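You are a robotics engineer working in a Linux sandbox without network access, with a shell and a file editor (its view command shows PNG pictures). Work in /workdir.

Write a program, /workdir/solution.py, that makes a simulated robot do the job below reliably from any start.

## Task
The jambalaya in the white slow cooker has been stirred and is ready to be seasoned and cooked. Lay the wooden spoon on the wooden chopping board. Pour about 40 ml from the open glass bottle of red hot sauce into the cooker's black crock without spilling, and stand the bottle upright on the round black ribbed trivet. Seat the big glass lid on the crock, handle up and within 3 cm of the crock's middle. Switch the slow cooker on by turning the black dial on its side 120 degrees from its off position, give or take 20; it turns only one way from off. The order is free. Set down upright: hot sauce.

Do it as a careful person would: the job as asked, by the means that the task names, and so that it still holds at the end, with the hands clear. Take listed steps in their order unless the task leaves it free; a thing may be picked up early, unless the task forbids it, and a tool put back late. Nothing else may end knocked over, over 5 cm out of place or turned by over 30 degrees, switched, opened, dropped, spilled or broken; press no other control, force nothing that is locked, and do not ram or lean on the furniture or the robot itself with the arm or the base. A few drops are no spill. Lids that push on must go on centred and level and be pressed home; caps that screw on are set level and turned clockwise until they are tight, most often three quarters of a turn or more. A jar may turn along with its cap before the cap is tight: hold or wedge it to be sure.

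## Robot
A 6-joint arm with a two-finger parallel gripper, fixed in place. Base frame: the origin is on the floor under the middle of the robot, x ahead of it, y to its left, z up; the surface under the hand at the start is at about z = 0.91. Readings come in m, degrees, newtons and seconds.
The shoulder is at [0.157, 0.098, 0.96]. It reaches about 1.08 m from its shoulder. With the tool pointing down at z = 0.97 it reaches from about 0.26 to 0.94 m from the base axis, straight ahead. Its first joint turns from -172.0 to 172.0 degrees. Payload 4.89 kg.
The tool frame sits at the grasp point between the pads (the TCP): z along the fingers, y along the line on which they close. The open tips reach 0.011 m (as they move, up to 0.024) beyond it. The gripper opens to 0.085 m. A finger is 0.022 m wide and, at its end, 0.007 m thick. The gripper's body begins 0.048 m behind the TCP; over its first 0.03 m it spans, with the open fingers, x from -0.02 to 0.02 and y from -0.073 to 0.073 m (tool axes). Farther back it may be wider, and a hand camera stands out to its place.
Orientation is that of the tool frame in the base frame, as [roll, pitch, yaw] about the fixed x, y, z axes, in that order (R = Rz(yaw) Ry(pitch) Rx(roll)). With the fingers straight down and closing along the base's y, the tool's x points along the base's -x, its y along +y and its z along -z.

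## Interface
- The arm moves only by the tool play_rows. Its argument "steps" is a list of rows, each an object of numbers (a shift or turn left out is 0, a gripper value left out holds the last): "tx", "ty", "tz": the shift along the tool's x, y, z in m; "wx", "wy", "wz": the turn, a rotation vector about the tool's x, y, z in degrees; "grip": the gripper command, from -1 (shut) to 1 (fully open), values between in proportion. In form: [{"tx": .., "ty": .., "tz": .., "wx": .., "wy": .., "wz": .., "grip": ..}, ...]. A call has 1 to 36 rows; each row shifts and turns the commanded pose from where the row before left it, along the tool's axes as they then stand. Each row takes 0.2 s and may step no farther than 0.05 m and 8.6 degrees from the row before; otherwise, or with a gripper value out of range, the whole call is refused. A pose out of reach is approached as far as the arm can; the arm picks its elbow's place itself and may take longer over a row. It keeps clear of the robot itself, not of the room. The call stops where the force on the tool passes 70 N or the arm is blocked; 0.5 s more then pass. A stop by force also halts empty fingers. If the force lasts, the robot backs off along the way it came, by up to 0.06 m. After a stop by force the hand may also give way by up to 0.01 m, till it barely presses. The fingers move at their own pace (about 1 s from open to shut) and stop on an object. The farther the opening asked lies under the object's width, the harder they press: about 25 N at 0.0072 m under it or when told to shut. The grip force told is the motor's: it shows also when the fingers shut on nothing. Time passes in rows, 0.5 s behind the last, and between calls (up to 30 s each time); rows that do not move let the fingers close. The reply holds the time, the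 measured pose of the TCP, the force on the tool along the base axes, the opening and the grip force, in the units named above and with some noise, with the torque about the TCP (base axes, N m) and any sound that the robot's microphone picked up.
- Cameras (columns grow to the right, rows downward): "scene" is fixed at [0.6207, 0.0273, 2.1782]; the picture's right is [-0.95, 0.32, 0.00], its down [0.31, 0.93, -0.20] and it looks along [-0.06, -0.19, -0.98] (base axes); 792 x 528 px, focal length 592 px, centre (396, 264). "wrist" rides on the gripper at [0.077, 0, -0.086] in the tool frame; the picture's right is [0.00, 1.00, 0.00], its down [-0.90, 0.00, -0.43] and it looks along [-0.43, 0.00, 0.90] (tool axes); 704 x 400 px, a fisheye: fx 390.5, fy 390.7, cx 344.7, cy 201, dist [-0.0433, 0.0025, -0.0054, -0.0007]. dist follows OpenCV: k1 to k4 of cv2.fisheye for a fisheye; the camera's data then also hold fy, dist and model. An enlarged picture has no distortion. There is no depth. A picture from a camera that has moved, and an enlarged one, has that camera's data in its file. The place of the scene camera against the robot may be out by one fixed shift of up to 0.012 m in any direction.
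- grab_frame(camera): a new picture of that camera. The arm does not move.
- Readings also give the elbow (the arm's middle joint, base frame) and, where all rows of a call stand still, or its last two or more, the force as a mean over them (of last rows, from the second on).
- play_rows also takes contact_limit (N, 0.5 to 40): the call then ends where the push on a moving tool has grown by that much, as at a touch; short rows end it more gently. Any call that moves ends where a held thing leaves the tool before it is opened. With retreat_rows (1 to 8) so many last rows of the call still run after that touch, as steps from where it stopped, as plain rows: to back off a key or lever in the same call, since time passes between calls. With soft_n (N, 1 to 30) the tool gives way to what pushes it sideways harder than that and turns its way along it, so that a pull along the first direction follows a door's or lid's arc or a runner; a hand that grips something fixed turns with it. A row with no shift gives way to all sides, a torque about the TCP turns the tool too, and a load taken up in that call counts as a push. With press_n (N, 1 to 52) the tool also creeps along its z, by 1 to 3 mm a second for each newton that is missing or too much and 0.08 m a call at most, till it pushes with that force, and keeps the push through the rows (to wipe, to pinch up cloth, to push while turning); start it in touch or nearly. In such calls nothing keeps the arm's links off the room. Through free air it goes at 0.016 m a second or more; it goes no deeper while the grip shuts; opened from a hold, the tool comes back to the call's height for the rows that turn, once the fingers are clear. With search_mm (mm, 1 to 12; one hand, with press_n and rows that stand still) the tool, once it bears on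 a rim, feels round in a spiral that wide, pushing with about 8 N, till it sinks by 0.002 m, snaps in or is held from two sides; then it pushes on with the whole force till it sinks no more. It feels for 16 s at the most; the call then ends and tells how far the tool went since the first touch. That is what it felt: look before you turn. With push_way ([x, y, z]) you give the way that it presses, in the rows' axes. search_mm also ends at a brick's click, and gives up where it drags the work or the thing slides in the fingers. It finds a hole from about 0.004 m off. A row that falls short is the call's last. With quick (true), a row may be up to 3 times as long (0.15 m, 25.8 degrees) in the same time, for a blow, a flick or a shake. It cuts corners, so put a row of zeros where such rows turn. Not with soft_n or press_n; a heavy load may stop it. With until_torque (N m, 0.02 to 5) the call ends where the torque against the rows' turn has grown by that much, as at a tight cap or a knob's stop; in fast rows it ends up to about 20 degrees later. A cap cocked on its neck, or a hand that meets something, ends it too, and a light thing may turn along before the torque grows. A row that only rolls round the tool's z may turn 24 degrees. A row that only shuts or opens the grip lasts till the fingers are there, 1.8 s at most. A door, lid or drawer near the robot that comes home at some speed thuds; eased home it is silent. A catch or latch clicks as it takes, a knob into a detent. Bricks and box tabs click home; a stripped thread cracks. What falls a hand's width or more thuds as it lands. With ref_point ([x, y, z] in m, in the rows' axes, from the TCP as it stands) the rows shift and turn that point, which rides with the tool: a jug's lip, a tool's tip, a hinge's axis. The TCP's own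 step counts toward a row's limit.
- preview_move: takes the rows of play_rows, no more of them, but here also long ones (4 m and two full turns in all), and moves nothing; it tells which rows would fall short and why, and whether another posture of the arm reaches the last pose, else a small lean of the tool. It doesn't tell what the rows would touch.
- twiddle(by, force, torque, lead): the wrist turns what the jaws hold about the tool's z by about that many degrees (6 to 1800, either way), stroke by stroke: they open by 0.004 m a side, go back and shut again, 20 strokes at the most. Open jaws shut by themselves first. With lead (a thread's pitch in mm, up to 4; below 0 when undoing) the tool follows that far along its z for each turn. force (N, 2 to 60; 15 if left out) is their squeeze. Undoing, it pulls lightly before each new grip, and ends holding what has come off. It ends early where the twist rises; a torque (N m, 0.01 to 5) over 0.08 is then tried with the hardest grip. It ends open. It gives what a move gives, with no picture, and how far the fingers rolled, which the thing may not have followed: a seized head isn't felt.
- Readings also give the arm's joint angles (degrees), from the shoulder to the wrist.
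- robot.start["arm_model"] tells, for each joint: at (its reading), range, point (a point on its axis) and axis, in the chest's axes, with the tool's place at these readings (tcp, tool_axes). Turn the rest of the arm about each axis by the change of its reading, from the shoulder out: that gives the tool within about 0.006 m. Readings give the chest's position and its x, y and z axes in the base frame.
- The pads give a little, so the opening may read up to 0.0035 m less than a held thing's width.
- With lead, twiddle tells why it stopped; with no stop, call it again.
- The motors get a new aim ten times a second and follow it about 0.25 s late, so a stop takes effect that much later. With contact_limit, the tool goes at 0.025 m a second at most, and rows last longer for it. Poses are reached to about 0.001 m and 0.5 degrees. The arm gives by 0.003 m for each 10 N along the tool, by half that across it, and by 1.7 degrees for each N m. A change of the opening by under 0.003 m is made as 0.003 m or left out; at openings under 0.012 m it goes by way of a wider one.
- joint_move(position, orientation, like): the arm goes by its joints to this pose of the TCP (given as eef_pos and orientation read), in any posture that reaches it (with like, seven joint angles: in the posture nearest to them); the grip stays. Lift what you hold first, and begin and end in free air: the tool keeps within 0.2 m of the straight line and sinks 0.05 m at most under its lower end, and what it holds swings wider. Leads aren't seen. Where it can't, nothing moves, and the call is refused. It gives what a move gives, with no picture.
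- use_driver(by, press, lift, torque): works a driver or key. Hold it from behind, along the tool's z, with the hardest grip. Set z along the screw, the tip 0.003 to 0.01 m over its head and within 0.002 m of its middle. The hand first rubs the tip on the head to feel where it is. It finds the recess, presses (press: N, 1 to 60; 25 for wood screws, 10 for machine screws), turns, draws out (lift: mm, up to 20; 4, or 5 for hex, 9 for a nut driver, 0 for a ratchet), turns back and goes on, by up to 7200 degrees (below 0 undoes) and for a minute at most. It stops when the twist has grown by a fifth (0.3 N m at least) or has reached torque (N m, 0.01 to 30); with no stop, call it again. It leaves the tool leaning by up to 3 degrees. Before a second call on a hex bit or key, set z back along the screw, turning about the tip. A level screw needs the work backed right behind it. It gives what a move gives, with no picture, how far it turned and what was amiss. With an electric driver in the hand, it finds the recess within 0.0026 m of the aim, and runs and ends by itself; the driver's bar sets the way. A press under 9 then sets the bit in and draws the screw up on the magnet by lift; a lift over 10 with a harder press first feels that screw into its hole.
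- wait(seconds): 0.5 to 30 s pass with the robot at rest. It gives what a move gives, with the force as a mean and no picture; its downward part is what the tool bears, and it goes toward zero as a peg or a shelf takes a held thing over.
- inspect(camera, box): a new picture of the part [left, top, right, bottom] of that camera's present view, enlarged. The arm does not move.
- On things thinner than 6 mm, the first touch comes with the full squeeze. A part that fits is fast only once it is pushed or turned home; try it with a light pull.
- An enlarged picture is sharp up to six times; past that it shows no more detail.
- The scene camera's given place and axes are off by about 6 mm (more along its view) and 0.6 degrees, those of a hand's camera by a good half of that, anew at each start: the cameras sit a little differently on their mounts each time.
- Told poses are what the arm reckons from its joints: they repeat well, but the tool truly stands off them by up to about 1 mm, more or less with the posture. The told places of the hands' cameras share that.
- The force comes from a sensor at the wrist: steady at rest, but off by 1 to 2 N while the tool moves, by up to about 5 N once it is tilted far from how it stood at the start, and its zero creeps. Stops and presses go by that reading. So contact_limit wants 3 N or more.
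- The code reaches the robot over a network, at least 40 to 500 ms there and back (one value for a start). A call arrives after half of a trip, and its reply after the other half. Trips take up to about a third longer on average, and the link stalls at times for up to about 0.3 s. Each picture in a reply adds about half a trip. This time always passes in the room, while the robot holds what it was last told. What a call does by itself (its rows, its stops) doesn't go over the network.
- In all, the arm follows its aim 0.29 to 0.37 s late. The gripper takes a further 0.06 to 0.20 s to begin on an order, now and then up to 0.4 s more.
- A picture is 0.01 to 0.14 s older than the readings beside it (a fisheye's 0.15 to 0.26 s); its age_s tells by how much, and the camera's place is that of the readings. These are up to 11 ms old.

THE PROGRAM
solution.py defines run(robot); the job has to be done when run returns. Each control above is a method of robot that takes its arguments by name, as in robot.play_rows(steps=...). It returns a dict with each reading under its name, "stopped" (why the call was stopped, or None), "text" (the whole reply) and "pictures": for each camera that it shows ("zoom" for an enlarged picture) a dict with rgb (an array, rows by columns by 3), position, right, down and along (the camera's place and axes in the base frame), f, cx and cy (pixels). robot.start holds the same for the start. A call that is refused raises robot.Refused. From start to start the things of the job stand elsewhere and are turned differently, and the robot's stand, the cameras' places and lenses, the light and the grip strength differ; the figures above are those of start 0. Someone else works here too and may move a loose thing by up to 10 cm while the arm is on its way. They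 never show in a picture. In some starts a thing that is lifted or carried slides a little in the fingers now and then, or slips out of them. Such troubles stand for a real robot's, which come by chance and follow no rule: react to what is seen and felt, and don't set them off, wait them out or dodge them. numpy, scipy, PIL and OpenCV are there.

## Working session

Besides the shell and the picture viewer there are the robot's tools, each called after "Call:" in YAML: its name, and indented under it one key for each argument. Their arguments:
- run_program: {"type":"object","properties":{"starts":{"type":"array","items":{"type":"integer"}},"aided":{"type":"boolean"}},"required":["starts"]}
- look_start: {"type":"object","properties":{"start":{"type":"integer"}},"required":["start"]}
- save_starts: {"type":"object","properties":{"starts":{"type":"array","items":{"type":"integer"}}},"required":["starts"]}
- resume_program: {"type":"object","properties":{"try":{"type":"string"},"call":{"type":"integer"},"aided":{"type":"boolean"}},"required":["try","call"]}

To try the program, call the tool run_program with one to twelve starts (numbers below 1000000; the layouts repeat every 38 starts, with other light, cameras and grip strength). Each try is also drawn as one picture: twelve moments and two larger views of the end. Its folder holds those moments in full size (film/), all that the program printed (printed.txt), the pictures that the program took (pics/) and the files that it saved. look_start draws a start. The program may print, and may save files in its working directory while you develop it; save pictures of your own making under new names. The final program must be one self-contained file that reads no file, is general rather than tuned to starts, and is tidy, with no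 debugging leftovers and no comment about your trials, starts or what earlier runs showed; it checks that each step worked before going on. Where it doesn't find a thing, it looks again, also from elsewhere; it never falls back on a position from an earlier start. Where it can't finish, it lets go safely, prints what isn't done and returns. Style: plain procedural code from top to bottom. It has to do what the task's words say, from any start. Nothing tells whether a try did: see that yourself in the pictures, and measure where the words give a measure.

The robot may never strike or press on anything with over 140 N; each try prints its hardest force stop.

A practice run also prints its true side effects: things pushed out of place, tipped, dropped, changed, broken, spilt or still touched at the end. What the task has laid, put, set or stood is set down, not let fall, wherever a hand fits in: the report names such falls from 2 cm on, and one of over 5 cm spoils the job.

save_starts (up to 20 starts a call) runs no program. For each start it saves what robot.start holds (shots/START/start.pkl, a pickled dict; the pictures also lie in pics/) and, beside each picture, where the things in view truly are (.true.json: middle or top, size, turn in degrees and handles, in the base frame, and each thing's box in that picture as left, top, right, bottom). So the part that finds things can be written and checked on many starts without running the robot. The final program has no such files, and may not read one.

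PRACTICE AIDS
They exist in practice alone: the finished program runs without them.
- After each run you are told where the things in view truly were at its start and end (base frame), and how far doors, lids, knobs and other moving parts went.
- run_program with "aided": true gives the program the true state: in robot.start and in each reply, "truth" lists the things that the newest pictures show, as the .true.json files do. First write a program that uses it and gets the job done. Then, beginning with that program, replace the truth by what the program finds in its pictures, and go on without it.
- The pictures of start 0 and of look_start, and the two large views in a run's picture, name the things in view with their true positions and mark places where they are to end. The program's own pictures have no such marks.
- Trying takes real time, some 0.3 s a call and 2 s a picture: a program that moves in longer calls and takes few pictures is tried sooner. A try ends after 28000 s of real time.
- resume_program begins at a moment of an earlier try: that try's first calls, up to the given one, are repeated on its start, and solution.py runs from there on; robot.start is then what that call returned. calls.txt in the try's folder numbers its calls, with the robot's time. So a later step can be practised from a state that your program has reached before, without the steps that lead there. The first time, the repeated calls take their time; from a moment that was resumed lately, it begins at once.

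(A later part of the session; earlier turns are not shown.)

```bash
cd /workdir && ls -la . src dev runs && cat src/a_base.py src/b_cam.py
```

```text
.:
total 64
drwxr-xr-x  9 agent agent  4096 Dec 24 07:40 .
drwxr-xr-x 22 root  root   4096 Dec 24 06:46 ..
drwxr-xr-x  2 agent agent  4096 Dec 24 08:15 dev
drwxr-xr-x  2 agent agent  4096 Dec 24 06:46 pics
drwxr-xr-x 14 agent agent  4096 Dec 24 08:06 runs
drwxr-xr-x 42 agent agent  4096 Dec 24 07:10 shots
-rw-r--r--  1 agent agent 24890 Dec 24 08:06 solution.py
drwxr-xr-x  2 agent agent  4096 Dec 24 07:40 src
drwxr-xr-x  3 agent agent  4096 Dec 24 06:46 start0
drwxr-xr-x  2 agent agent  4096 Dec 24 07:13 view

dev:
total 84
drwxr-xr-x 2 agent agent  4096 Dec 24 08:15 .
drwxr-xr-x 9 agent agent  4096 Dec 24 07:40 ..
-rw-r--r-- 1 agent agent 10003 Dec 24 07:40 aided1.py
-rw-r--r-- 1 agent agent  2034 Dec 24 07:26 botsearch.py
-rw-r--r-- 1 agent agent   596 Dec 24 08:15 data.py
-rw-r--r-- 1 agent agent  1408 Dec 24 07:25 dialsearch.py
-rw-r--r-- 1 agent agent   488 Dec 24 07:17 e1.py
-rw-r--r-- 1 agent agent   450 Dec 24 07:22 e2.py
-rw-r--r-- 1 agent agent  1016 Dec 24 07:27 e3.py
-rw-r--r-- 1 agent agent  1120 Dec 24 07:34 e4.py
-rw-r--r-- 1 agent agent  5641 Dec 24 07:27 kin.py
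-rwxr-xr-x 1 agent agent    64 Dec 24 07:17 mk.sh
-rw-r--r-- 1 agent agent   611 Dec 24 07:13 mont.py
-rw-r--r-- 1 agent agent   781 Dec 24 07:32 rect.py
-rw-r--r-- 1 agent agent   731 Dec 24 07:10 sheet.py
-rw-r--r-- 1 agent agent   844 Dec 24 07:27 showlog.py
-rw-r--r-- 1 agent agent   337 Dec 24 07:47 t1.py
-rw-r--r-- 1 agent agent  1329 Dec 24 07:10 tab.py

runs:
total 56
drwxr-xr-x 14 agent agent 4096 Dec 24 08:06 .
drwxr-xr-x  9 agent agent 4096 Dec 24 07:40 ..
drwxr-xr-x  4 agent agent 4096 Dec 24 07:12 003_start17
drwxr-xr-x  4 agent agent 4096 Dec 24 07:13 004_start17
drwxr-xr-x  4 agent agent 4096 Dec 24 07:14 005_start17
drwxr-xr-x  4 agent agent 4096 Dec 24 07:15 006_start17
drwxr-xr-x  4 agent agent 4096 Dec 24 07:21 007_start17
drwxr-xr-x  4 agent agent 4096 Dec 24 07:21 007_start3
drwxr-xr-x  4 agent agent 4096 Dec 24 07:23 008_start18
drwxr-xr-x  4 agent agent 4096 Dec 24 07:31 009_start0
drwxr-xr-x  4 agent agent 4096 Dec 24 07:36 010_start0
drwxr-xr-x  4 agent agent 4096 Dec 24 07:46 011_start0
drwxr-xr-x  3 agent agent 4096 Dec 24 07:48 012_start0
drwxr-xr-x  4 agent agent 4096 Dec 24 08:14 013_start0

src:
total 28
drwxr-xr-x 2 agent agent  4096 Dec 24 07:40 .
drwxr-xr-x 9 agent agent  4096 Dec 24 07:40 ..
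-rw-r--r-- 1 agent agent 13684 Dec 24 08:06 a_base.py
-rw-r--r-- 1 agent agent  1015 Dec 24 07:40 b_cam.py
"""Season and start the slow cooker: spoon onto the board, 40 ml of hot sauce into the crock,
bottle onto the trivet, lid onto the crock, dial to 120 degrees.

Lengths are in metres, angles in degrees, volumes in ml. A pose is a pair (position, rotation).
"""
from types import SimpleNamespace

import cv2
import numpy as np
from scipy import ndimage, optimize
from scipy.spatial.transform import Rotation

UP = np.array([0.0, 0.0, 1.0])
COUNTER = 0.91

# The arm and its hand.
SHOULDER = np.array([0.06, 0.0, 0.96])
UPPER_ARM, FOREARM, WRIST_SIDE, WRIST_LINK, HAND = 0.425, 0.392, 0.134, 0.1, 0.242
JOINT_RANGE = np.array([[-170, 170], [-95, 112], [2, 164], [-66, 273], [0, 170], [-175, 175]])
MAST_FOOT, MAST_HEAD = np.array([-0.09, -0.185, 0.8]), np.array([0.0, -0.185, 1.56])
FULL_OPENING = 0.085
CAMERA_PLACE, CAMERA_PITCH = np.array([0.077, 0.0, -0.086]), 25.5
HAND_BALLS = np.array([[0.08, 0, -0.09, 0.022], [-0.045, 0, -0.095, 0.022], [0, 0, -0.07, 0.03],
                       [0, 0.05, -0.06, 0.024], [0, -0.05, -0.06, 0.024]])
FINGER_BALLS = np.array([[0, 0.04, 0, 0.02], [0, -0.04, 0, 0.02]])

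# The things, with heights above the counter.
CROCK_RADIUS, CROCK_TOP, LID_SEAT = 0.131, 0.2, 0.187
DIAL_HEIGHT, DIAL_FOOT, DIAL_FACE, DIAL_RADIUS = 0.068, 0.127, 0.145, 0.0225
BOARD_LENGTH, BOARD_WIDTH, BOARD_TOP = 0.32, 0.22, 0.01
TRIVET_RADIUS, TRIVET_TOP = 0.09, 0.018
LID_RADIUS, LID_HANDLE = 0.115, 0.071
SPOON_THICKNESS = 0.007
BOTTLE_RADIUS, BOTTLE_HEIGHT = 0.0225, 0.183


class Failed(Exception):
    """A step could not be done."""


# ---------------------------------------------------------------- geometry

def unit(v):
    return np.asarray(v, float) / np.linalg.norm(v)


def heading(angle):
    a = np.radians(angle)
    return np.stack([np.cos(a), np.sin(a), np.zeros_like(a)], -1)


def angle_of(v):
    return np.degrees(np.arctan2(v[1], v[0]))


def bearing(point):
    """The direction from the arm's first axis to a point."""
    return angle_of(point - SHOULDER)


def wrap(angle, period=360):
    return (angle + period / 2) % period - period / 2


def turn(axis, angle):
    return Rotation.from_rotvec(unit(axis) * np.radians(angle)).as_matrix()


def turn_between(a, b):
    """The rotation vector, in base axes, that takes rotation a to rotation b."""
    return Rotation.from_matrix(b @ a.T).as_rotvec(degrees=True)


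def axes(z, x):
    z = unit(z)
    x = unit(x - (x @ z) * z)
    return np.column_stack([x, np.cross(z, x), z])


def pointing(direction, dip):
    """The tool pointing along a compass direction and down by dip, its camera below or behind."""
    return turn(UP, direction) @ turn([0, 1, 0], 90 + dip)


def shifted(pose, shift):
    return pose[0] + shift, pose[1]


def compose(pose, inner):
    return pose[0] + pose[1] @ inner[0], pose[1] @ inner[1]


def inverse(pose):
    return -pose[1].T @ pose[0], pose[1].T


def standing(place, yaw=0.0):
    """The pose of an upright thing."""
    return np.asarray(place, float), turn(UP, yaw)


def apart(a, b):
    return np.hypot(*(a[:2] - b[:2]))


# ---------------------------------------------------------------- the arm's model

def arm_links(q):
    """The tool's pose at joint angles q, and the points and axes along the arm."""
    a = np.radians(q)
    out, side = heading(q[0]), heading(q[0] + 90)
    wrist_lean = a[1] + a[2] - a[3] + np.pi / 2
    upper, fore, link, across = (np.sin(x) * out + np.cos(x) * UP for x in
                                 (a[1], a[1] + a[2], wrist_lean, wrist_lean + np.pi / 2))
    elbow = SHOULDER + UPPER_ARM * upper
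    wrist1 = elbow + FOREARM * fore
    wrist2 = wrist1 + WRIST_SIDE * side
    wrist3 = wrist2 + WRIST_LINK * link
    z = across * np.sin(a[4]) + side * np.cos(a[4])
    x = -link * np.cos(a[5]) - np.cross(z, link) * np.sin(a[5])
    return (wrist3 + HAND * z, axes(z, x)), (elbow, wrist1, wrist2, wrist3, side, link)


def joints_for(pose):
    """The joint angles, elbow up, that give this pose; None if it is out of reach."""
    x, z = pose[1][:, 0], pose[1][:, 2]
    wrist = pose[0] - HAND * z - SHOULDER
    radius = np.hypot(wrist[0], wrist[1])
    if radius <= WRIST_SIDE:
        return None
    q1 = angle_of(wrist) - np.degrees(np.arcsin(WRIST_SIDE / radius))
    out, side = heading(q1), heading(q1 + 90)
    link = unit(np.cross(z, side))
    far, high = (wrist - WRIST_LINK * link) @ out, (wrist - WRIST_LINK * link)[2]
    bend = (far ** 2 + high ** 2 - UPPER_ARM ** 2 - FOREARM ** 2) / (2 * UPPER_ARM * FOREARM)
    if abs(bend) > 1:
        return None
    q3 = np.arccos(bend)
    q2 = np.arctan2(far, high) - np.arctan2(FOREARM * np.sin(q3), UPPER_ARM + FOREARM * bend)
    q4 = q2 + q3 + np.pi / 2 - np.arctan2(link @ out, link[2])
    q6 = np.arctan2(np.cross(-link, x) @ z, -link @ x)
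    q = np.array([q1, *np.degrees([q2, q3, q4, np.arccos(z @ side), q6])])
    q[3] = wrap(q[3] - 104) + 104
    return q


def balls_along(a, b, radius, count=6):
    return np.column_stack([np.linspace(a, b, count), np.full(count, radius)])


def gap_to_rod(balls, a, b, radius):
    along = np.clip((balls[:, :3] - a) @ (b - a) / ((b - a) @ (b - a)), 0, 1)
    return (np.linalg.norm(balls[:, :3] - a - along[:, None] * (b - a), axis=1) - balls[:, 3]).min() - radius


def gap_to_post(balls, place, radius, top):
    beside = np.hypot(*(balls[:, :2] - place[:2]).T) - radius
    above = balls[:, 2] - COUNTER - top
    outside = np.hypot(np.maximum(beside, 0), np.maximum(above, 0))
    return (outside + np.minimum(np.maximum(beside, above), 0) - balls[:, 3]).min()


def obstacles(job, without=()):
    """The known things as upright posts: (place, radius, height)."""
    shapes = {"crock": [(0, CROCK_RADIUS + 0.003, CROCK_TOP), (0, 0.035, CROCK_TOP + 0.07 * job.covered),
                        (0.13, 0.045, CROCK_TOP), (-0.13, 0.045, CROCK_TOP)],
              "bottle": [(0, BOTTLE_RADIUS, 0.13), (0, 0.014, BOTTLE_HEIGHT + TRIVET_TOP)],
              "lid": [(0, LID_RADIUS, 0.025), (0, 0.035, 0.08)],
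              "trivet": [(0, TRIVET_RADIUS, TRIVET_TOP)], "board": [(0, 0.16, BOARD_TOP)]}
    posts = []
    for name, (place, rotation) in job.things.items():
        if name != job.holding and name not in without:
            posts += [(place + along * rotation[:, 0], radius, top) for along, radius, top in shapes.get(name, [])]
    return posts


def clearance(job, q, without=(), tips=True):
    """The least room left at joint angles q: to the things, the counter and the arm itself.
    Nearness to the end of a joint's range counts too, 3 degrees as 0.01 m.
    With tips False, the fingers and their load are meant to be close to things."""
    if q is None:
        return -1.0
    (tcp, rotation), (elbow, wrist1, wrist2, wrist3, side, link) = arm_links(q)
    z = rotation[:, 2]
    wrist = np.vstack([balls_along(wrist1 - 0.025 * side, wrist2, 0.043),
                       balls_along(wrist2 - 0.025 * link, wrist3, 0.043),
                       balls_along(wrist3 - 0.025 * z, tcp - 0.11 * z, 0.041)])
    hand = np.vstack([HAND_BALLS, FINGER_BALLS, job.load])
    hand = np.column_stack([tcp + hand[:, :3] @ rotation.T, hand[:, 3]])
    outer = np.vstack([wrist, hand])
    exposed = np.vstack([balls_along(elbow, wrist1, 0.043, 12), wrist, hand if tips else hand[:len(HAND_BALLS)]])
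    gaps = [gap_to_rod(outer, SHOULDER + 0.138 * side, elbow + 0.138 * side, 0.06),
            gap_to_rod(outer, SHOULDER - 0.2 * UP, SHOULDER + 0.02 * UP, 0.07),
            gap_to_rod(hand, elbow, wrist1, 0.043), (exposed[:, 2] - exposed[:, 3]).min() - COUNTER,
            gap_to_rod(exposed, MAST_FOOT, MAST_FOOT + 0.8 * UP, 0.035),
            gap_to_rod(exposed, MAST_HEAD - 0.08 * heading(90), MAST_HEAD + 0.08 * heading(90), 0.09),
            min((q - JOINT_RANGE[:, 0]).min(), (JOINT_RANGE[:, 1] - q).min(), q[2] - 12, q[4] - 12) / 300]
    return min(gaps + [gap_to_post(exposed, *post) for post in obstacles(job, without)])


def roomiest(job, options, enough=0.03, least=0.005, **how):
    """Of some options, each a list of poses, the first with enough room, or else the roomiest."""
    best, most = None, least
    for poses in options:
        room = min(clearance(job, joints_for(pose), **how) for pose in poses)
        if room >= enough:
            return poses
        if room > most:
            best, most = poses, room
    if best is None:
        raise Failed("the arm has no room there")
    return best


# ---------------------------------------------------------------- moving

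def tool_pose(job):
    return np.array(job.now["eef_pos"]), Rotation.from_euler("xyz", job.now["orientation"], degrees=True).as_matrix()


def straight(a, b, step=0.025, swing=5.0):
    spin = turn_between(a[1], b[1])
    count = int(np.ceil(max(np.linalg.norm(b[0] - a[0]) / step, np.linalg.norm(spin) / swing, 1)))
    return [(a[0] + (b[0] - a[0]) * s, Rotation.from_rotvec(spin * s, degrees=True).as_matrix() @ a[1])
            for s in np.arange(1, count + 1) / count]


def rows_through(poses):
    """The rows, each in the tool's own axes, that lead from the first pose through the others."""
    fine = poses[:1]
    for pose in poses[1:]:
        fine += straight(fine[-1], pose, 0.049, 8.4)
    steps = ([*a[1].T @ (b[0] - a[0]), *a[1].T @ turn_between(a[1], b[1])] for a, b in zip(fine, fine[1:]))
    return [dict(zip(("tx", "ty", "tz", "wx", "wy", "wz"), map(float, step))) for step in steps]


def follow(job, poses, **options):
    """Take the tool through poses. Returns why it was stopped on the way, or None."""
    rows = rows_through([tool_pose(job)] + poses)
    for first in range(0, len(rows), 36):
        job.now = job.robot.play_rows(steps=rows[first:first + 36], **options)
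        stop = job.now["stopped"] or next((str(job.now[key]) for key in job.now if "out of reach" in key), None)
        if stop:
            return stop
    return None


def move(job, pose, step=0.025, swing=5.0, **options):
    return follow(job, straight(tool_pose(job), pose, step, swing), **options)


def pause(job, seconds=0.5):
    job.now = job.robot.wait(seconds=seconds)
    return np.array(job.now["mean force"])


def set_opening(job, width):
    grip = float(np.clip(2 * width / FULL_OPENING - 1, -1, 1))
    job.now = job.robot.play_rows(steps=[{"grip": grip}, {}])


def joint_route(stations, step):
    """Joint angles from station to station, in steps no longer than about step at the tool."""
    route = []
    for a, b in zip(stations, stations[1:]):
        poses = [arm_links(q)[0] for q in np.linspace(a, b, 9)]
        length = 8 * max(max(np.linalg.norm(d[0] - c[0]), np.linalg.norm(turn_between(c[1], d[1])) / 200)
                         for c, d in zip(poses, poses[1:]))
        count = int(np.ceil(max(length, np.abs(b - a).max() / 240, step) / step))
        route += list(np.linspace(a, b, count + 1)[1:])
    return route


def level_route(stations, step):
    """Poses from station to station, swung round the arm's first axis so that a load stays level."""
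    route = []
    for a, b in zip(stations, stations[1:]):
        radii = np.array([apart(a[0], SHOULDER), apart(b[0], SHOULDER)])
        sweep = bearing(b[0]) - bearing(a[0])
        own = turn_between(a[1], turn(UP, -sweep) @ b[1])
        length = np.linalg.norm([np.radians(sweep) * radii.max(), radii[1] - radii[0], b[0][2] - a[0][2]])
        count = int(np.ceil(max(length, (np.linalg.norm(own) + abs(sweep)) / 200, step) / step))
        for s in np.arange(1, count + 1) / count:
            place = SHOULDER + heading(bearing(a[0]) + s * sweep) * (radii[0] + s * (radii[1] - radii[0]))
            place[2] = a[0][2] + s * (b[0][2] - a[0][2])
            route.append((place, turn(UP, s * sweep) @ Rotation.from_rotvec(s * own, degrees=True).as_matrix() @ a[1]))
    return route


def raised(pose, height, inward):
    """The pose brought up to a height and drawn in toward the arm's first axis."""
    radius = apart(pose[0], SHOULDER)
    shift = heading(bearing(pose[0])) * (np.clip(radius, 0.55 - inward, 0.55 + inward) - radius)
    return shifted(pose, shift + UP * max(height - pose[0][2], 0))


def travel(job, goal):
    """Go to a pose through free air, by the lowest route that keeps clear of everything known."""
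    start = tool_pose(job)
    ends = min(clearance(job, joints_for(start)), clearance(job, joints_for(goal)))
    options = [[start, goal]]
    for height in COUNTER + np.array([0.2, 0.27, 0.34, 0.42]):
        for inward in (0.4, 0.15, 0.05):
            over_start, over_goal = raised(start, height, inward), raised(goal, height, inward)
            options += [[start, over_start, goal], [start, over_goal, goal], [start, over_start, over_goal, goal]]
    best, most = None, min(ends - 0.005, 0.005)
    for stations in options:
        if job.holding:
            poses = level_route(stations, 0.02)
            route = [joints_for(pose) for pose in poses]
        elif all(joints_for(pose) is not None for pose in stations):
            route = joint_route([joints_for(pose) for pose in stations], 0.035)
            poses = [arm_links(q)[0] for q in route]
        else:
            continue
        if any(q is None for q in route) or np.abs(np.diff([joints_for(start)] + route, axis=0)).max() > 30:
            continue
        room = min(clearance(job, q) for q in route)
        if room > most:
            best, most = poses, room
        if room >= min(ends - 0.002, 0.04):
            break
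    if best is None:
        raise Failed("there is no clear way for the arm")
    stop = follow(job, best)
    if stop or np.linalg.norm(tool_pose(job)[0] - goal[0]) > 0.02:
        raise Failed(f"the arm did not get through ({stop})")


# ---------------------------------------------------------------- pictures

def project(picture, points):
    """The pixel places of points in the base frame; NaN for points behind the camera."""
    offset = np.asarray(points) - picture["position"]
    x, y, z = offset @ picture["right"], offset @ picture["down"], offset @ picture["along"]
    scale = 1 / np.where(z > 0.01, z, np.nan)
    if picture.get("model") == "fisheye":
        radius = np.hypot(x, y) + 1e-9
        angle = np.arctan(radius * scale)
        scale = angle * np.polyval([*picture["dist"][::-1], 1], angle ** 2) / radius
    return np.stack([picture["cx"] + picture["f"] * x * scale,
                     picture["cy"] + picture.get("fy", picture["f"]) * y * scale], -1)


def camera_at(eye, target, behind):
    """The tool's pose for the hand camera to look from eye at target, standing out toward behind."""
    rotation = axes(target - eye, behind) @ turn([0, 1, 0], CAMERA_PITCH)
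    return eye - rotation @ CAMERA_PLACE, rotation
```

```bash
cd /workdir && cat dev/aided1.py dev/data.py dev/showlog.py dev/mont.py dev/rect.py
```

```text
import pickle
LOG=[]
def snap(job,tag,camera='wrist',box=None):
    pause(job)
    r=job.robot.grab_frame(camera=camera) if box is None else job.robot.inspect(camera=camera,box=box)
    c=list(r['pictures'].values())[0]; T={}
    for t in r.get('truth',[]): T.setdefault(t['name'],{}).update(t)
    LOG.append((tag,c,T,{k:v for k,v in job.now.items() if k not in('pictures','truth')})); use(job,T); return c
def use(job,T):
    for n,k in [('stoneware crock','crock'),('bamboo spoon','spoon'),('chopping board','board'),('hot sauce bottle','bottle'),('trivet','trivet'),('glass lid','lid')]:
        if n in T:
            t=T[n]; p=np.array(t.get('centre',t.get('top'))); p[2]=t['foot_top_z'][0] if k in('spoon','bottle','lid') else COUNTER
            if k in job.things and k!=job.holding and apart(p,job.things[k][0])>0.01: print('MOVED',k,job.things[k][0],p,job.now['time_s'])
            job.things[k]=standing(p,t['yaw'])
    if 'heat dial' in T: job.dial=T['heat dial']
def say(job,tag): print(tag,job.now['time_s'],np.round(job.now['eef_pos'],4),job.now['ft_force'],job.now['opening'],job.now['gripper_force'],job.now['stopped'])
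def grab(job,name,load):
    set_opening(job,0); say(job,'closed '+name)
    job.holding=name; job.grip=compose(inverse(tool_pose(job)),job.things[name])
    load=np.array(load,float); job.load=np.column_stack([job.grip[0]+load[:,:3]@job.grip[1].T,load[:,3]])
def release(job,w):
    set_opening(job,w); job.things[job.holding]=compose(tool_pose(job),job.grip); job.holding=None; job.load=np.zeros((0,4))
def views(target,dists,elevs,dirs):
    return [[camera_at(target-heading(a)*d*np.cos(np.radians(e))+UP*d*np.sin(np.radians(e)),target,-heading(a)-UP)] for d in dists for e in elevs for a in dirs]
def do_spoon(job):
    c=job.things['crock'][0]+UP*CROCK_TOP; b=bearing(c)
    travel(job,roomiest(job,views(c-heading(b)*-0.02,[0.36,0.33,0.3],[65,58,50],[b]))[0]); snap(job,'crock')
    for k in range(2):
        p,R=job.things['spoon']; g=p+R[:,0]*0.03; a=b+wrap(angle_of(R[:,0])-b,180)
        poses=roomiest(job,[[(g+UP*0.017+UP*0.09,pointing(a,d)),(g+UP*0.017,pointing(a,d))] for d in (90,80,70)],without=['crock'],tips=False)
        if k==0: travel(job,poses[0]); snap(job,'spoonpre')
    set_opening(job,0.05); move(job,poses[0]); move(job,poses[1],0.01,contact_limit=8); say(job,'at spoon')
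    grab(job,'spoon',[(x,0,0,0.03) for x in (-0.14,-0.07,0,0.07,0.13)])
    move(job,shifted(tool_pose(job),UP*0.07),0.01); say(job,'lifted'); snap(job,'spoonheld')
    for k in range(2):
        p,R=job.things['board']
        opts=[compose(standing(p+UP*BOARD_TOP,angle_of(R[:,0])+f),inverse(job.grip)) for f in (0,180)]
        opts.sort(key=lambda o:np.linalg.norm(turn_between(tool_pose(job)[1],o[1])))
        poses=roomiest(job,[[shifted(o,UP*0.18),o] for o in opts],tips=False)
        if k==0: travel(job,poses[0]); snap(job,'board')
    move(job,shifted(poses[1],UP*0.025)); move(job,shifted(poses[1],-UP*0.01),0.003,contact_limit=5); say(job,'spoon down'); print(poses[1][0])
    release(job,0.05); move(job,poses[0]); set_opening(job,0.085); snap(job,'spoonlaid')
PROFILE=np.array([[0.004,0.0205],[0.097,0.0205],[0.133,0.008],[0.183,0.008]])
def volume(tilt,d):
    h=np.linspace(0.004,0.183,360); r=np.interp(h,*PROFILE.T); t=np.radians(tilt)
    y=np.clip((d-h*np.cos(t))/max(np.sin(t),1e-4)/r,-1,1)
    return (r*r*(np.pi-np.arccos(y)+y*np.sqrt(1-y*y))).mean()*0.179e6
def capacity(tilt): return volume(tilt,0.183*np.cos(np.radians(tilt))-0.008*np.sin(np.radians(tilt)))
def pour_pose(job,a,tilt):
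    c=job.things['crock'][0]; t=np.radians(tilt)
    grip_dir=angle_of(inverse(job.grip)[1][:,2])
    R=turn(heading(a),tilt)@turn(UP,a-grip_dir-5)
    mouth=c+heading(a-90)*-0.02+UP*(CROCK_TOP+0.09+0.2*max(np.cos(t),0)**1.5)
    return compose((mouth-R[:,2]*BOTTLE_HEIGHT,R),inverse(job.grip))
def take_bottle(job):
    snap(job,'scene','scene')
    for k in range(2):
        p=job.things['bottle'][0]; b=bearing(p); g=p+UP*0.088
        poses=roomiest(job,[[(g-heading(b+a)*0.12+UP*0.04,pointing(b+a,30)),(g-heading(b+a)*0.05,pointing(b+a,30)),(g,pointing(b+a,30))] for a in (60,50,70,40,80,90,100,30,110,120)],without=['bottle'],tips=False,enough=0.025)
        if k==0: travel(job,poses[0]); snap(job,'bottlepre')
    move(job,poses[1]); move(job,poses[2],0.01,contact_limit=6); say(job,'at bottle'); snap(job,'bottleopen')
    grab(job,'bottle',[(0,0,z,0.023) for z in (0.02,0.06,0.1,0.14,0.17)])
    snap(job,'bottleheld0'); move(job,shifted(tool_pose(job),UP*0.08),0.01); say(job,'lifted'); snap(job,'bottleheld')
def pour(job):
    b=bearing(job.things['crock'][0])
    opts={a:[pour_pose(job,b+a,t) for t in (0,30,60,80,95)] for a in (65,60,70,55,75,50,80,85,90)}
    best=roomiest(job,list(opts.values()),enough=0.02); a=b+[k for k in opts if opts[k] is best][0]; print('pour dir',a-b,[joints_for(p).round() for p in best])
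    travel(job,best[0]); snap(job,'p0'); now=0
    for t in TILTS:
        if t is None: snap(job,'z%g'%now,box=[230,110,460,390]); continue
        if t<0:
            for i in range(int(-t)): print('   ',job.now['time_s'],pause(job,1.0))
            continue
        follow(job,[pour_pose(job,a,x) for x in np.linspace(now,t,int(abs(t-now)/3)+2)[1:]]); now=t; say(job,'tilt %g cap %.1f'%(t,capacity(t)))
def place_bottle(job):
    for k in range(2):
        p=job.things['trivet'][0]+UP*TRIVET_TOP; b=bearing(p); gd=angle_of(inverse(job.grip)[1][:,2])
        opts=[compose(standing(p,b+a-gd),inverse(job.grip)) for a in (60,50,70,40,80,90,100,30,110,120)]
        poses=roomiest(job,[[shifted(o,UP*0.06-unit(o[1][:,2]*[1,1,0])*0.1),shifted(o,UP*0.04),o] for o in opts],tips=False,enough=0.025)
        if k==0: travel(job,poses[0]); snap(job,'trivet'); snap(job,'scene','scene')
    move(job,poses[1]); move(job,shifted(poses[2],UP*0.015)); move(job,shifted(poses[2],-UP*0.01),0.003,contact_limit=5); say(job,'bottle down'); print(poses[2][0])
    release(job,0.085); back=-unit(poses[2][1][:,2]*[1,1,0])
    move(job,shifted(poses[2],back*0.06),0.01); move(job,shifted(poses[2],back*0.12+UP*0.04)); snap(job,'bottleput')
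def do_lid(job):
    p=job.things['lid'][0]+UP*0.04; b=bearing(p)
    travel(job,roomiest(job,views(p,[0.3],[55,65],[b,b+30,b+60]))[0]); snap(job,'lid')
    for k in range(2):
        p,R=job.things['lid']; g=p+UP*(LID_HANDLE+0.003); a=b+wrap(angle_of(R[:,0])-b,180)
        poses=roomiest(job,[[(g+UP*0.1-heading(x)*0.05,pointing(x,d)),(g+UP*0.04,pointing(x,d)),(g,pointing(x,d))] for d in (70,75) for x in (a,a+180)],without=['lid'],tips=False)
        if k==0: travel(job,poses[0]); snap(job,'lidpre')
    set_opening(job,0.06); move(job,poses[1]); move(job,poses[2],0.01,contact_limit=8); say(job,'at lid')
    grab(job,'lid',[(*(heading(a)[:2]*0.1),0.01,0.02) for a in range(0,360,30)]); f0=pause(job,1); snap(job,'lidheld0')
    move(job,shifted(tool_pose(job),UP*0.08),0.01); say(job,'lifted'); print(pause(job,1)-f0); snap(job,'lidheld')
    p=job.things['crock'][0]+UP*LID_SEAT; b=bearing(p); gd=angle_of(inverse(job.grip)[1][:,2])
    opts=[compose(standing(p,b+a-gd),inverse(job.grip)) for a in (0,15,-15,30)]
    poses=roomiest(job,[[shifted(o,UP*0.06),o] for o in opts],tips=False)
    travel(job,poses[0]); snap(job,'lidover')
    move(job,shifted(poses[1],UP*0.025)); move(job,shifted(poses[1],-UP*0.02),0.003,contact_limit=10); say(job,'lid down'); print(poses[1][0]); snap(job,'liddown')
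    release(job,0.06); job.covered=True; move(job,shifted(poses[1],UP*0.05),0.01); set_opening(job,0.085)
    c=job.things['crock'][0]+UP*CROCK_TOP
    travel(job,roomiest(job,views(c,[0.36,0.33,0.3],[58,50],[b]))[0]); snap(job,'lidput')
def dial_pose(D,n,tilt,az,cam,back=0):
    R=turn(-n,az)@axes(-n*np.cos(np.radians(tilt))-UP*np.sin(np.radians(tilt)),UP*cam)
    return D+n*back-R[:,2]*0.0,R
def do_dial(job):
    c=job.things['crock'][0]; n=heading(angle_of(job.things['crock'][1][:,0])-90); D=c+UP*DIAL_HEIGHT+n*DIAL_FOOT
    travel(job,roomiest(job,views(D,[0.3,0.27],[40,50],[angle_of(-n)+a for a in (30,45,60)]))[0]); snap(job,'dial')
    stroke=30
    opts=[]
    for tilt in (20,15,25):
        for az in (10,20,0,30):
            for cam in (1,-1):
                tip=0.0205*np.cos(np.radians(tilt))+0.011*np.sin(np.radians(tilt))+0.002
                ps=[dial_pose(D+n*tip+turn(-n,az+x)@UP*0.0,n,tilt,az+x,cam) for x in (0,stroke/2,stroke)]
                ps=[(p+(R[:,2]-n*(R[:,2]@n))*-0.014,R) for p,R in ps]
                opts.append([shifted(ps[0],-ps[0][1][:,2]*0.06+UP*0.02)]+ps)
    poses=roomiest(job,opts,tips=False,enough=0.02); print([joints_for(p).round() for p in poses],[clearance(job,joints_for(p),tips=False).round(3) for p in poses])
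    travel(job,poses[0]); snap(job,'dialpre'); set_opening(job,0.06)
    move(job,shifted(poses[1],n*0.025),0.01); move(job,poses[1],0.005,contact_limit=8); say(job,'at dial')
    for k in range(4):
        f0=pause(job); set_opening(job,0); say(job,'closed'); print(pause(job)-f0,job.now['moment'])
        follow(job,straight(poses[1],poses[2],0.01,3)+straight(poses[2],poses[3],0.01,3)); say(job,'turned'); print(job.now['moment'],job.now['text'].split('\n')[-1])
        snap(job,'dialheld'); print(job.dial['now']); set_opening(job,0.06); snap(job,'dialopen'); print(job.dial['now'])
        if k<3: follow(job,straight(poses[3],poses[2],0.01,5)+straight(poses[2],poses[1],0.01,5))
    move(job,shifted(poses[3],n*0.025),0.01); move(job,poses[0]); snap(job,'dialend')
TILTS=[None,60,None,72,None,-2,80,-4,None,84,-6,None,88,-10,None,-5,None,75,None,0,None]
def new_job(robot):
    job=SimpleNamespace(robot=robot,now=robot.start,things={},holding=None,load=np.zeros((0,4)),covered=False); T={}
    for t in robot.start['truth']: T.setdefault(t['name'],{}).update(t)
    use(job,T); return job
def run(robot):
    job=new_job(robot)
    try:
        snap(job,'start'); do_spoon(job); take_bottle(job); pour(job); place_bottle(job); do_lid(job); do_dial(job)
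    finally: pickle.dump(LOG,open('log.pkl','wb'))
import json,pickle,numpy as np
def start(s):
    D={}
    for f in ('wrist','scene'):
        for t in json.load(open(f'/workdir/shots/{s}/pics/000_{f}.true.json'))['things']: D.setdefault(t['name'],{}).update(t)
    return pickle.load(open(f'/workdir/shots/{s}/start.pkl','rb')),D
NAMES={'crock':'stoneware crock','spoon':'bamboo spoon','board':'chopping board','bottle':'hot sauce bottle','trivet':'trivet','lid':'glass lid'}
def tp(D,k):
    t=D[NAMES[k]]; p=np.array(t.get('centre',t.get('top')),float); p[2]=t['foot_top_z'][0] if k in('spoon','bottle','lid') else 0.91
    return p,t['yaw']
import sys,pickle,cv2,numpy as np,glob
d=sorted(glob.glob(sys.argv[1]))[-1]; cols=int(sys.argv[2]); W=int(sys.argv[3]); sel=sys.argv[4:] 
log=pickle.load(open(d+'/log.pkl','rb')); ims=[]
for i,(tag,c,*_) in enumerate(log):
    if sel and not any(s==str(i) or (not s.isdigit() and tag.startswith(s)) for s in sel): continue
    im=c['rgb'][...,::-1].copy(); s=min(W/im.shape[1],W*0.8/im.shape[0]) ; im=cv2.resize(im,None,fx=s,fy=s,interpolation=cv2.INTER_AREA)
    cv2.putText(im,f'{i} {tag}',(4,16),0,0.5,(0,255,255),1); ims.append(im)
R=[]
for i in range(0,len(ims),cols):
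    row=ims[i:i+cols]; H=max(x.shape[0] for x in row)
    row=np.hstack([cv2.copyMakeBorder(x,0,H-x.shape[0],0,2,0) for x in row]); R.append(row)
Wm=max(r.shape[1] for r in R)
cv2.imwrite('view/a.png',np.vstack([cv2.copyMakeBorder(r,0,0,0,Wm-r.shape[1],0) for r in R]))
import sys,cv2,numpy as np
# usage: mont.py out cols scale files...
out,cols,sc=sys.argv[1],int(sys.argv[2]),float(sys.argv[3])
ims=[]
for f in sys.argv[4:]:
    im=cv2.imread(f); im=cv2.resize(im,None,fx=sc,fy=sc,interpolation=cv2.INTER_AREA)
    cv2.putText(im,f.split('/')[-1][:-4],(4,16),0,0.5,(0,255,255),1); ims.append(im)
H=max(i.shape[0] for i in ims);W=max(i.shape[1] for i in ims)
ims=[cv2.copyMakeBorder(i,0,H-i.shape[0],0,W-i.shape[1],cv2.BORDER_CONSTANT) for i in ims]
while len(ims)%cols: ims.append(ims[0]*0)
cv2.imwrite(out,np.vstack([np.hstack(ims[i:i+cols]) for i in range(0,len(ims),cols)]))
import sys; sys.path.insert(0,'dev')
from kin import *
def rectify(c,o,ex,ey,xr,yr,s):
    X,Y=np.meshgrid(np.arange(xr[0],xr[1],s),np.arange(yr[1],yr[0],-s))
    uv=project(c,o+X[...,None]*ex+Y[...,None]*ey).astype(np.float32)-0.5
    return cv2.remap(c['rgb'][...,::-1],uv[...,0],uv[...,1],cv2.INTER_CUBIC)
def grid(im,xr,yr,s,g=0.01,lab=True):
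    im=im.copy()
    for y in np.arange(np.ceil(yr[0]/g)*g,yr[1],g):
        v=int(round((yr[1]-y)/s)); cv2.putText(im,'%d'%round(y*1000),(0,v+4),0,0.4,(0,255,255),1)
        for x in np.arange(np.ceil(xr[0]/g)*g,xr[1],g): cv2.circle(im,(int(round((x-xr[0])/s)),v),1,(0,255,0),-1)
    for x in np.arange(np.ceil(xr[0]/g)*g,xr[1],g): cv2.putText(im,'%d'%round(x*1000),(int(round((x-xr[0])/s))-8,10),0,0.35,(0,255,255),1)
    return im
```

```bash
cd /workdir && python dev/showlog.py 'runs/011*' 4 480 && cp view/a.png view/a1.png && python dev/showlog.py 'runs/013*' 5 390 && python - <<'E'
import pickle
for r in ('011','013'):
    log=pickle.load(open(f'runs/{r}_start0/log.pkl','rb'))
    print([(i,t[0]) for i,t in enumerate(log)])
print(log[1][2].keys())
print({k:v for k,v in log[1][1].items() if k!='rgb'})
E
```

```text
[(0, 'start'), (1, 'crock'), (2, 'spoonpre'), (3, 'spoonheld'), (4, 'board'), (5, 'spoonlaid'), (6, 'scene'), (7, 'bottlepre'), (8, 'bottleopen'), (9, 'bottleheld0'), (10, 'bottleheld'), (11, 'p0'), (12, 'z0'), (13, 'z60'), (14, 'z72'), (15, 'z80'), (16, 'z84'), (17, 'z88'), (18, 'z88'), (19, 'z75'), (20, 'z0'), (21, 'trivet'), (22, 'scene'), (23, 'bottleput'), (24, 'lid'), (25, 'lidpre'), (26, 'lidheld0'), (27, 'lidheld'), (28, 'lidover'), (29, 'liddown'), (30, 'lidput'), (31, 'dial'), (32, 'dialpre'), (33, 'dialheld'), (34, 'dialopen'), (35, 'dialheld'), (36, 'dialopen'), (37, 'dialheld'), (38, 'dialopen'), (39, 'dialheld'), (40, 'dialopen'), (41, 'dialend')]
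[(0, 'start'), (1, 'crock'), (2, 'spoonpre'), (3, 'spoonheld'), (4, 'board'), (5, 'spoonlaid'), (6, 'scene'), (7, 'bottlepre'), (8, 'bottleopen'), (9, 'bottleheld0'), (10, 'bottleheld'), (11, 'p0'), (12, 'z0'), (13, 'z60'), (14, 'z72'), (15, 'z80'), (16, 'z84'), (17, 'z88'), (18, 'z88'), (19, 'z75'), (20, 'z0'), (21, 'trivet'), (22, 'scene'), (23, 'bottleput')]
dict_keys(['bamboo spoon', 'chopping board', 'hot sauce bottle', 'stoneware crock', 'trivet', 'glass lid', 'crock rim', 'heat dial', 'slow cooker'])
{'position': array([ 0.5857, -0.1513,  1.4154]), 'right': array([ 2.737e-01,  9.618e-01, -8.000e-04]), 'down': array([ 0.8154, -0.2315,  0.5305]), 'along': array([ 0.51  , -0.1459, -0.8477]), 'f': 390.5, 'cx': 344.7, 'cy': 201.0, 'fy': 390.7, 'dist': array([-0.0433,  0.0025, -0.0054, -0.0007]), 'model': 'fisheye', 'age_s': 0.21}
```

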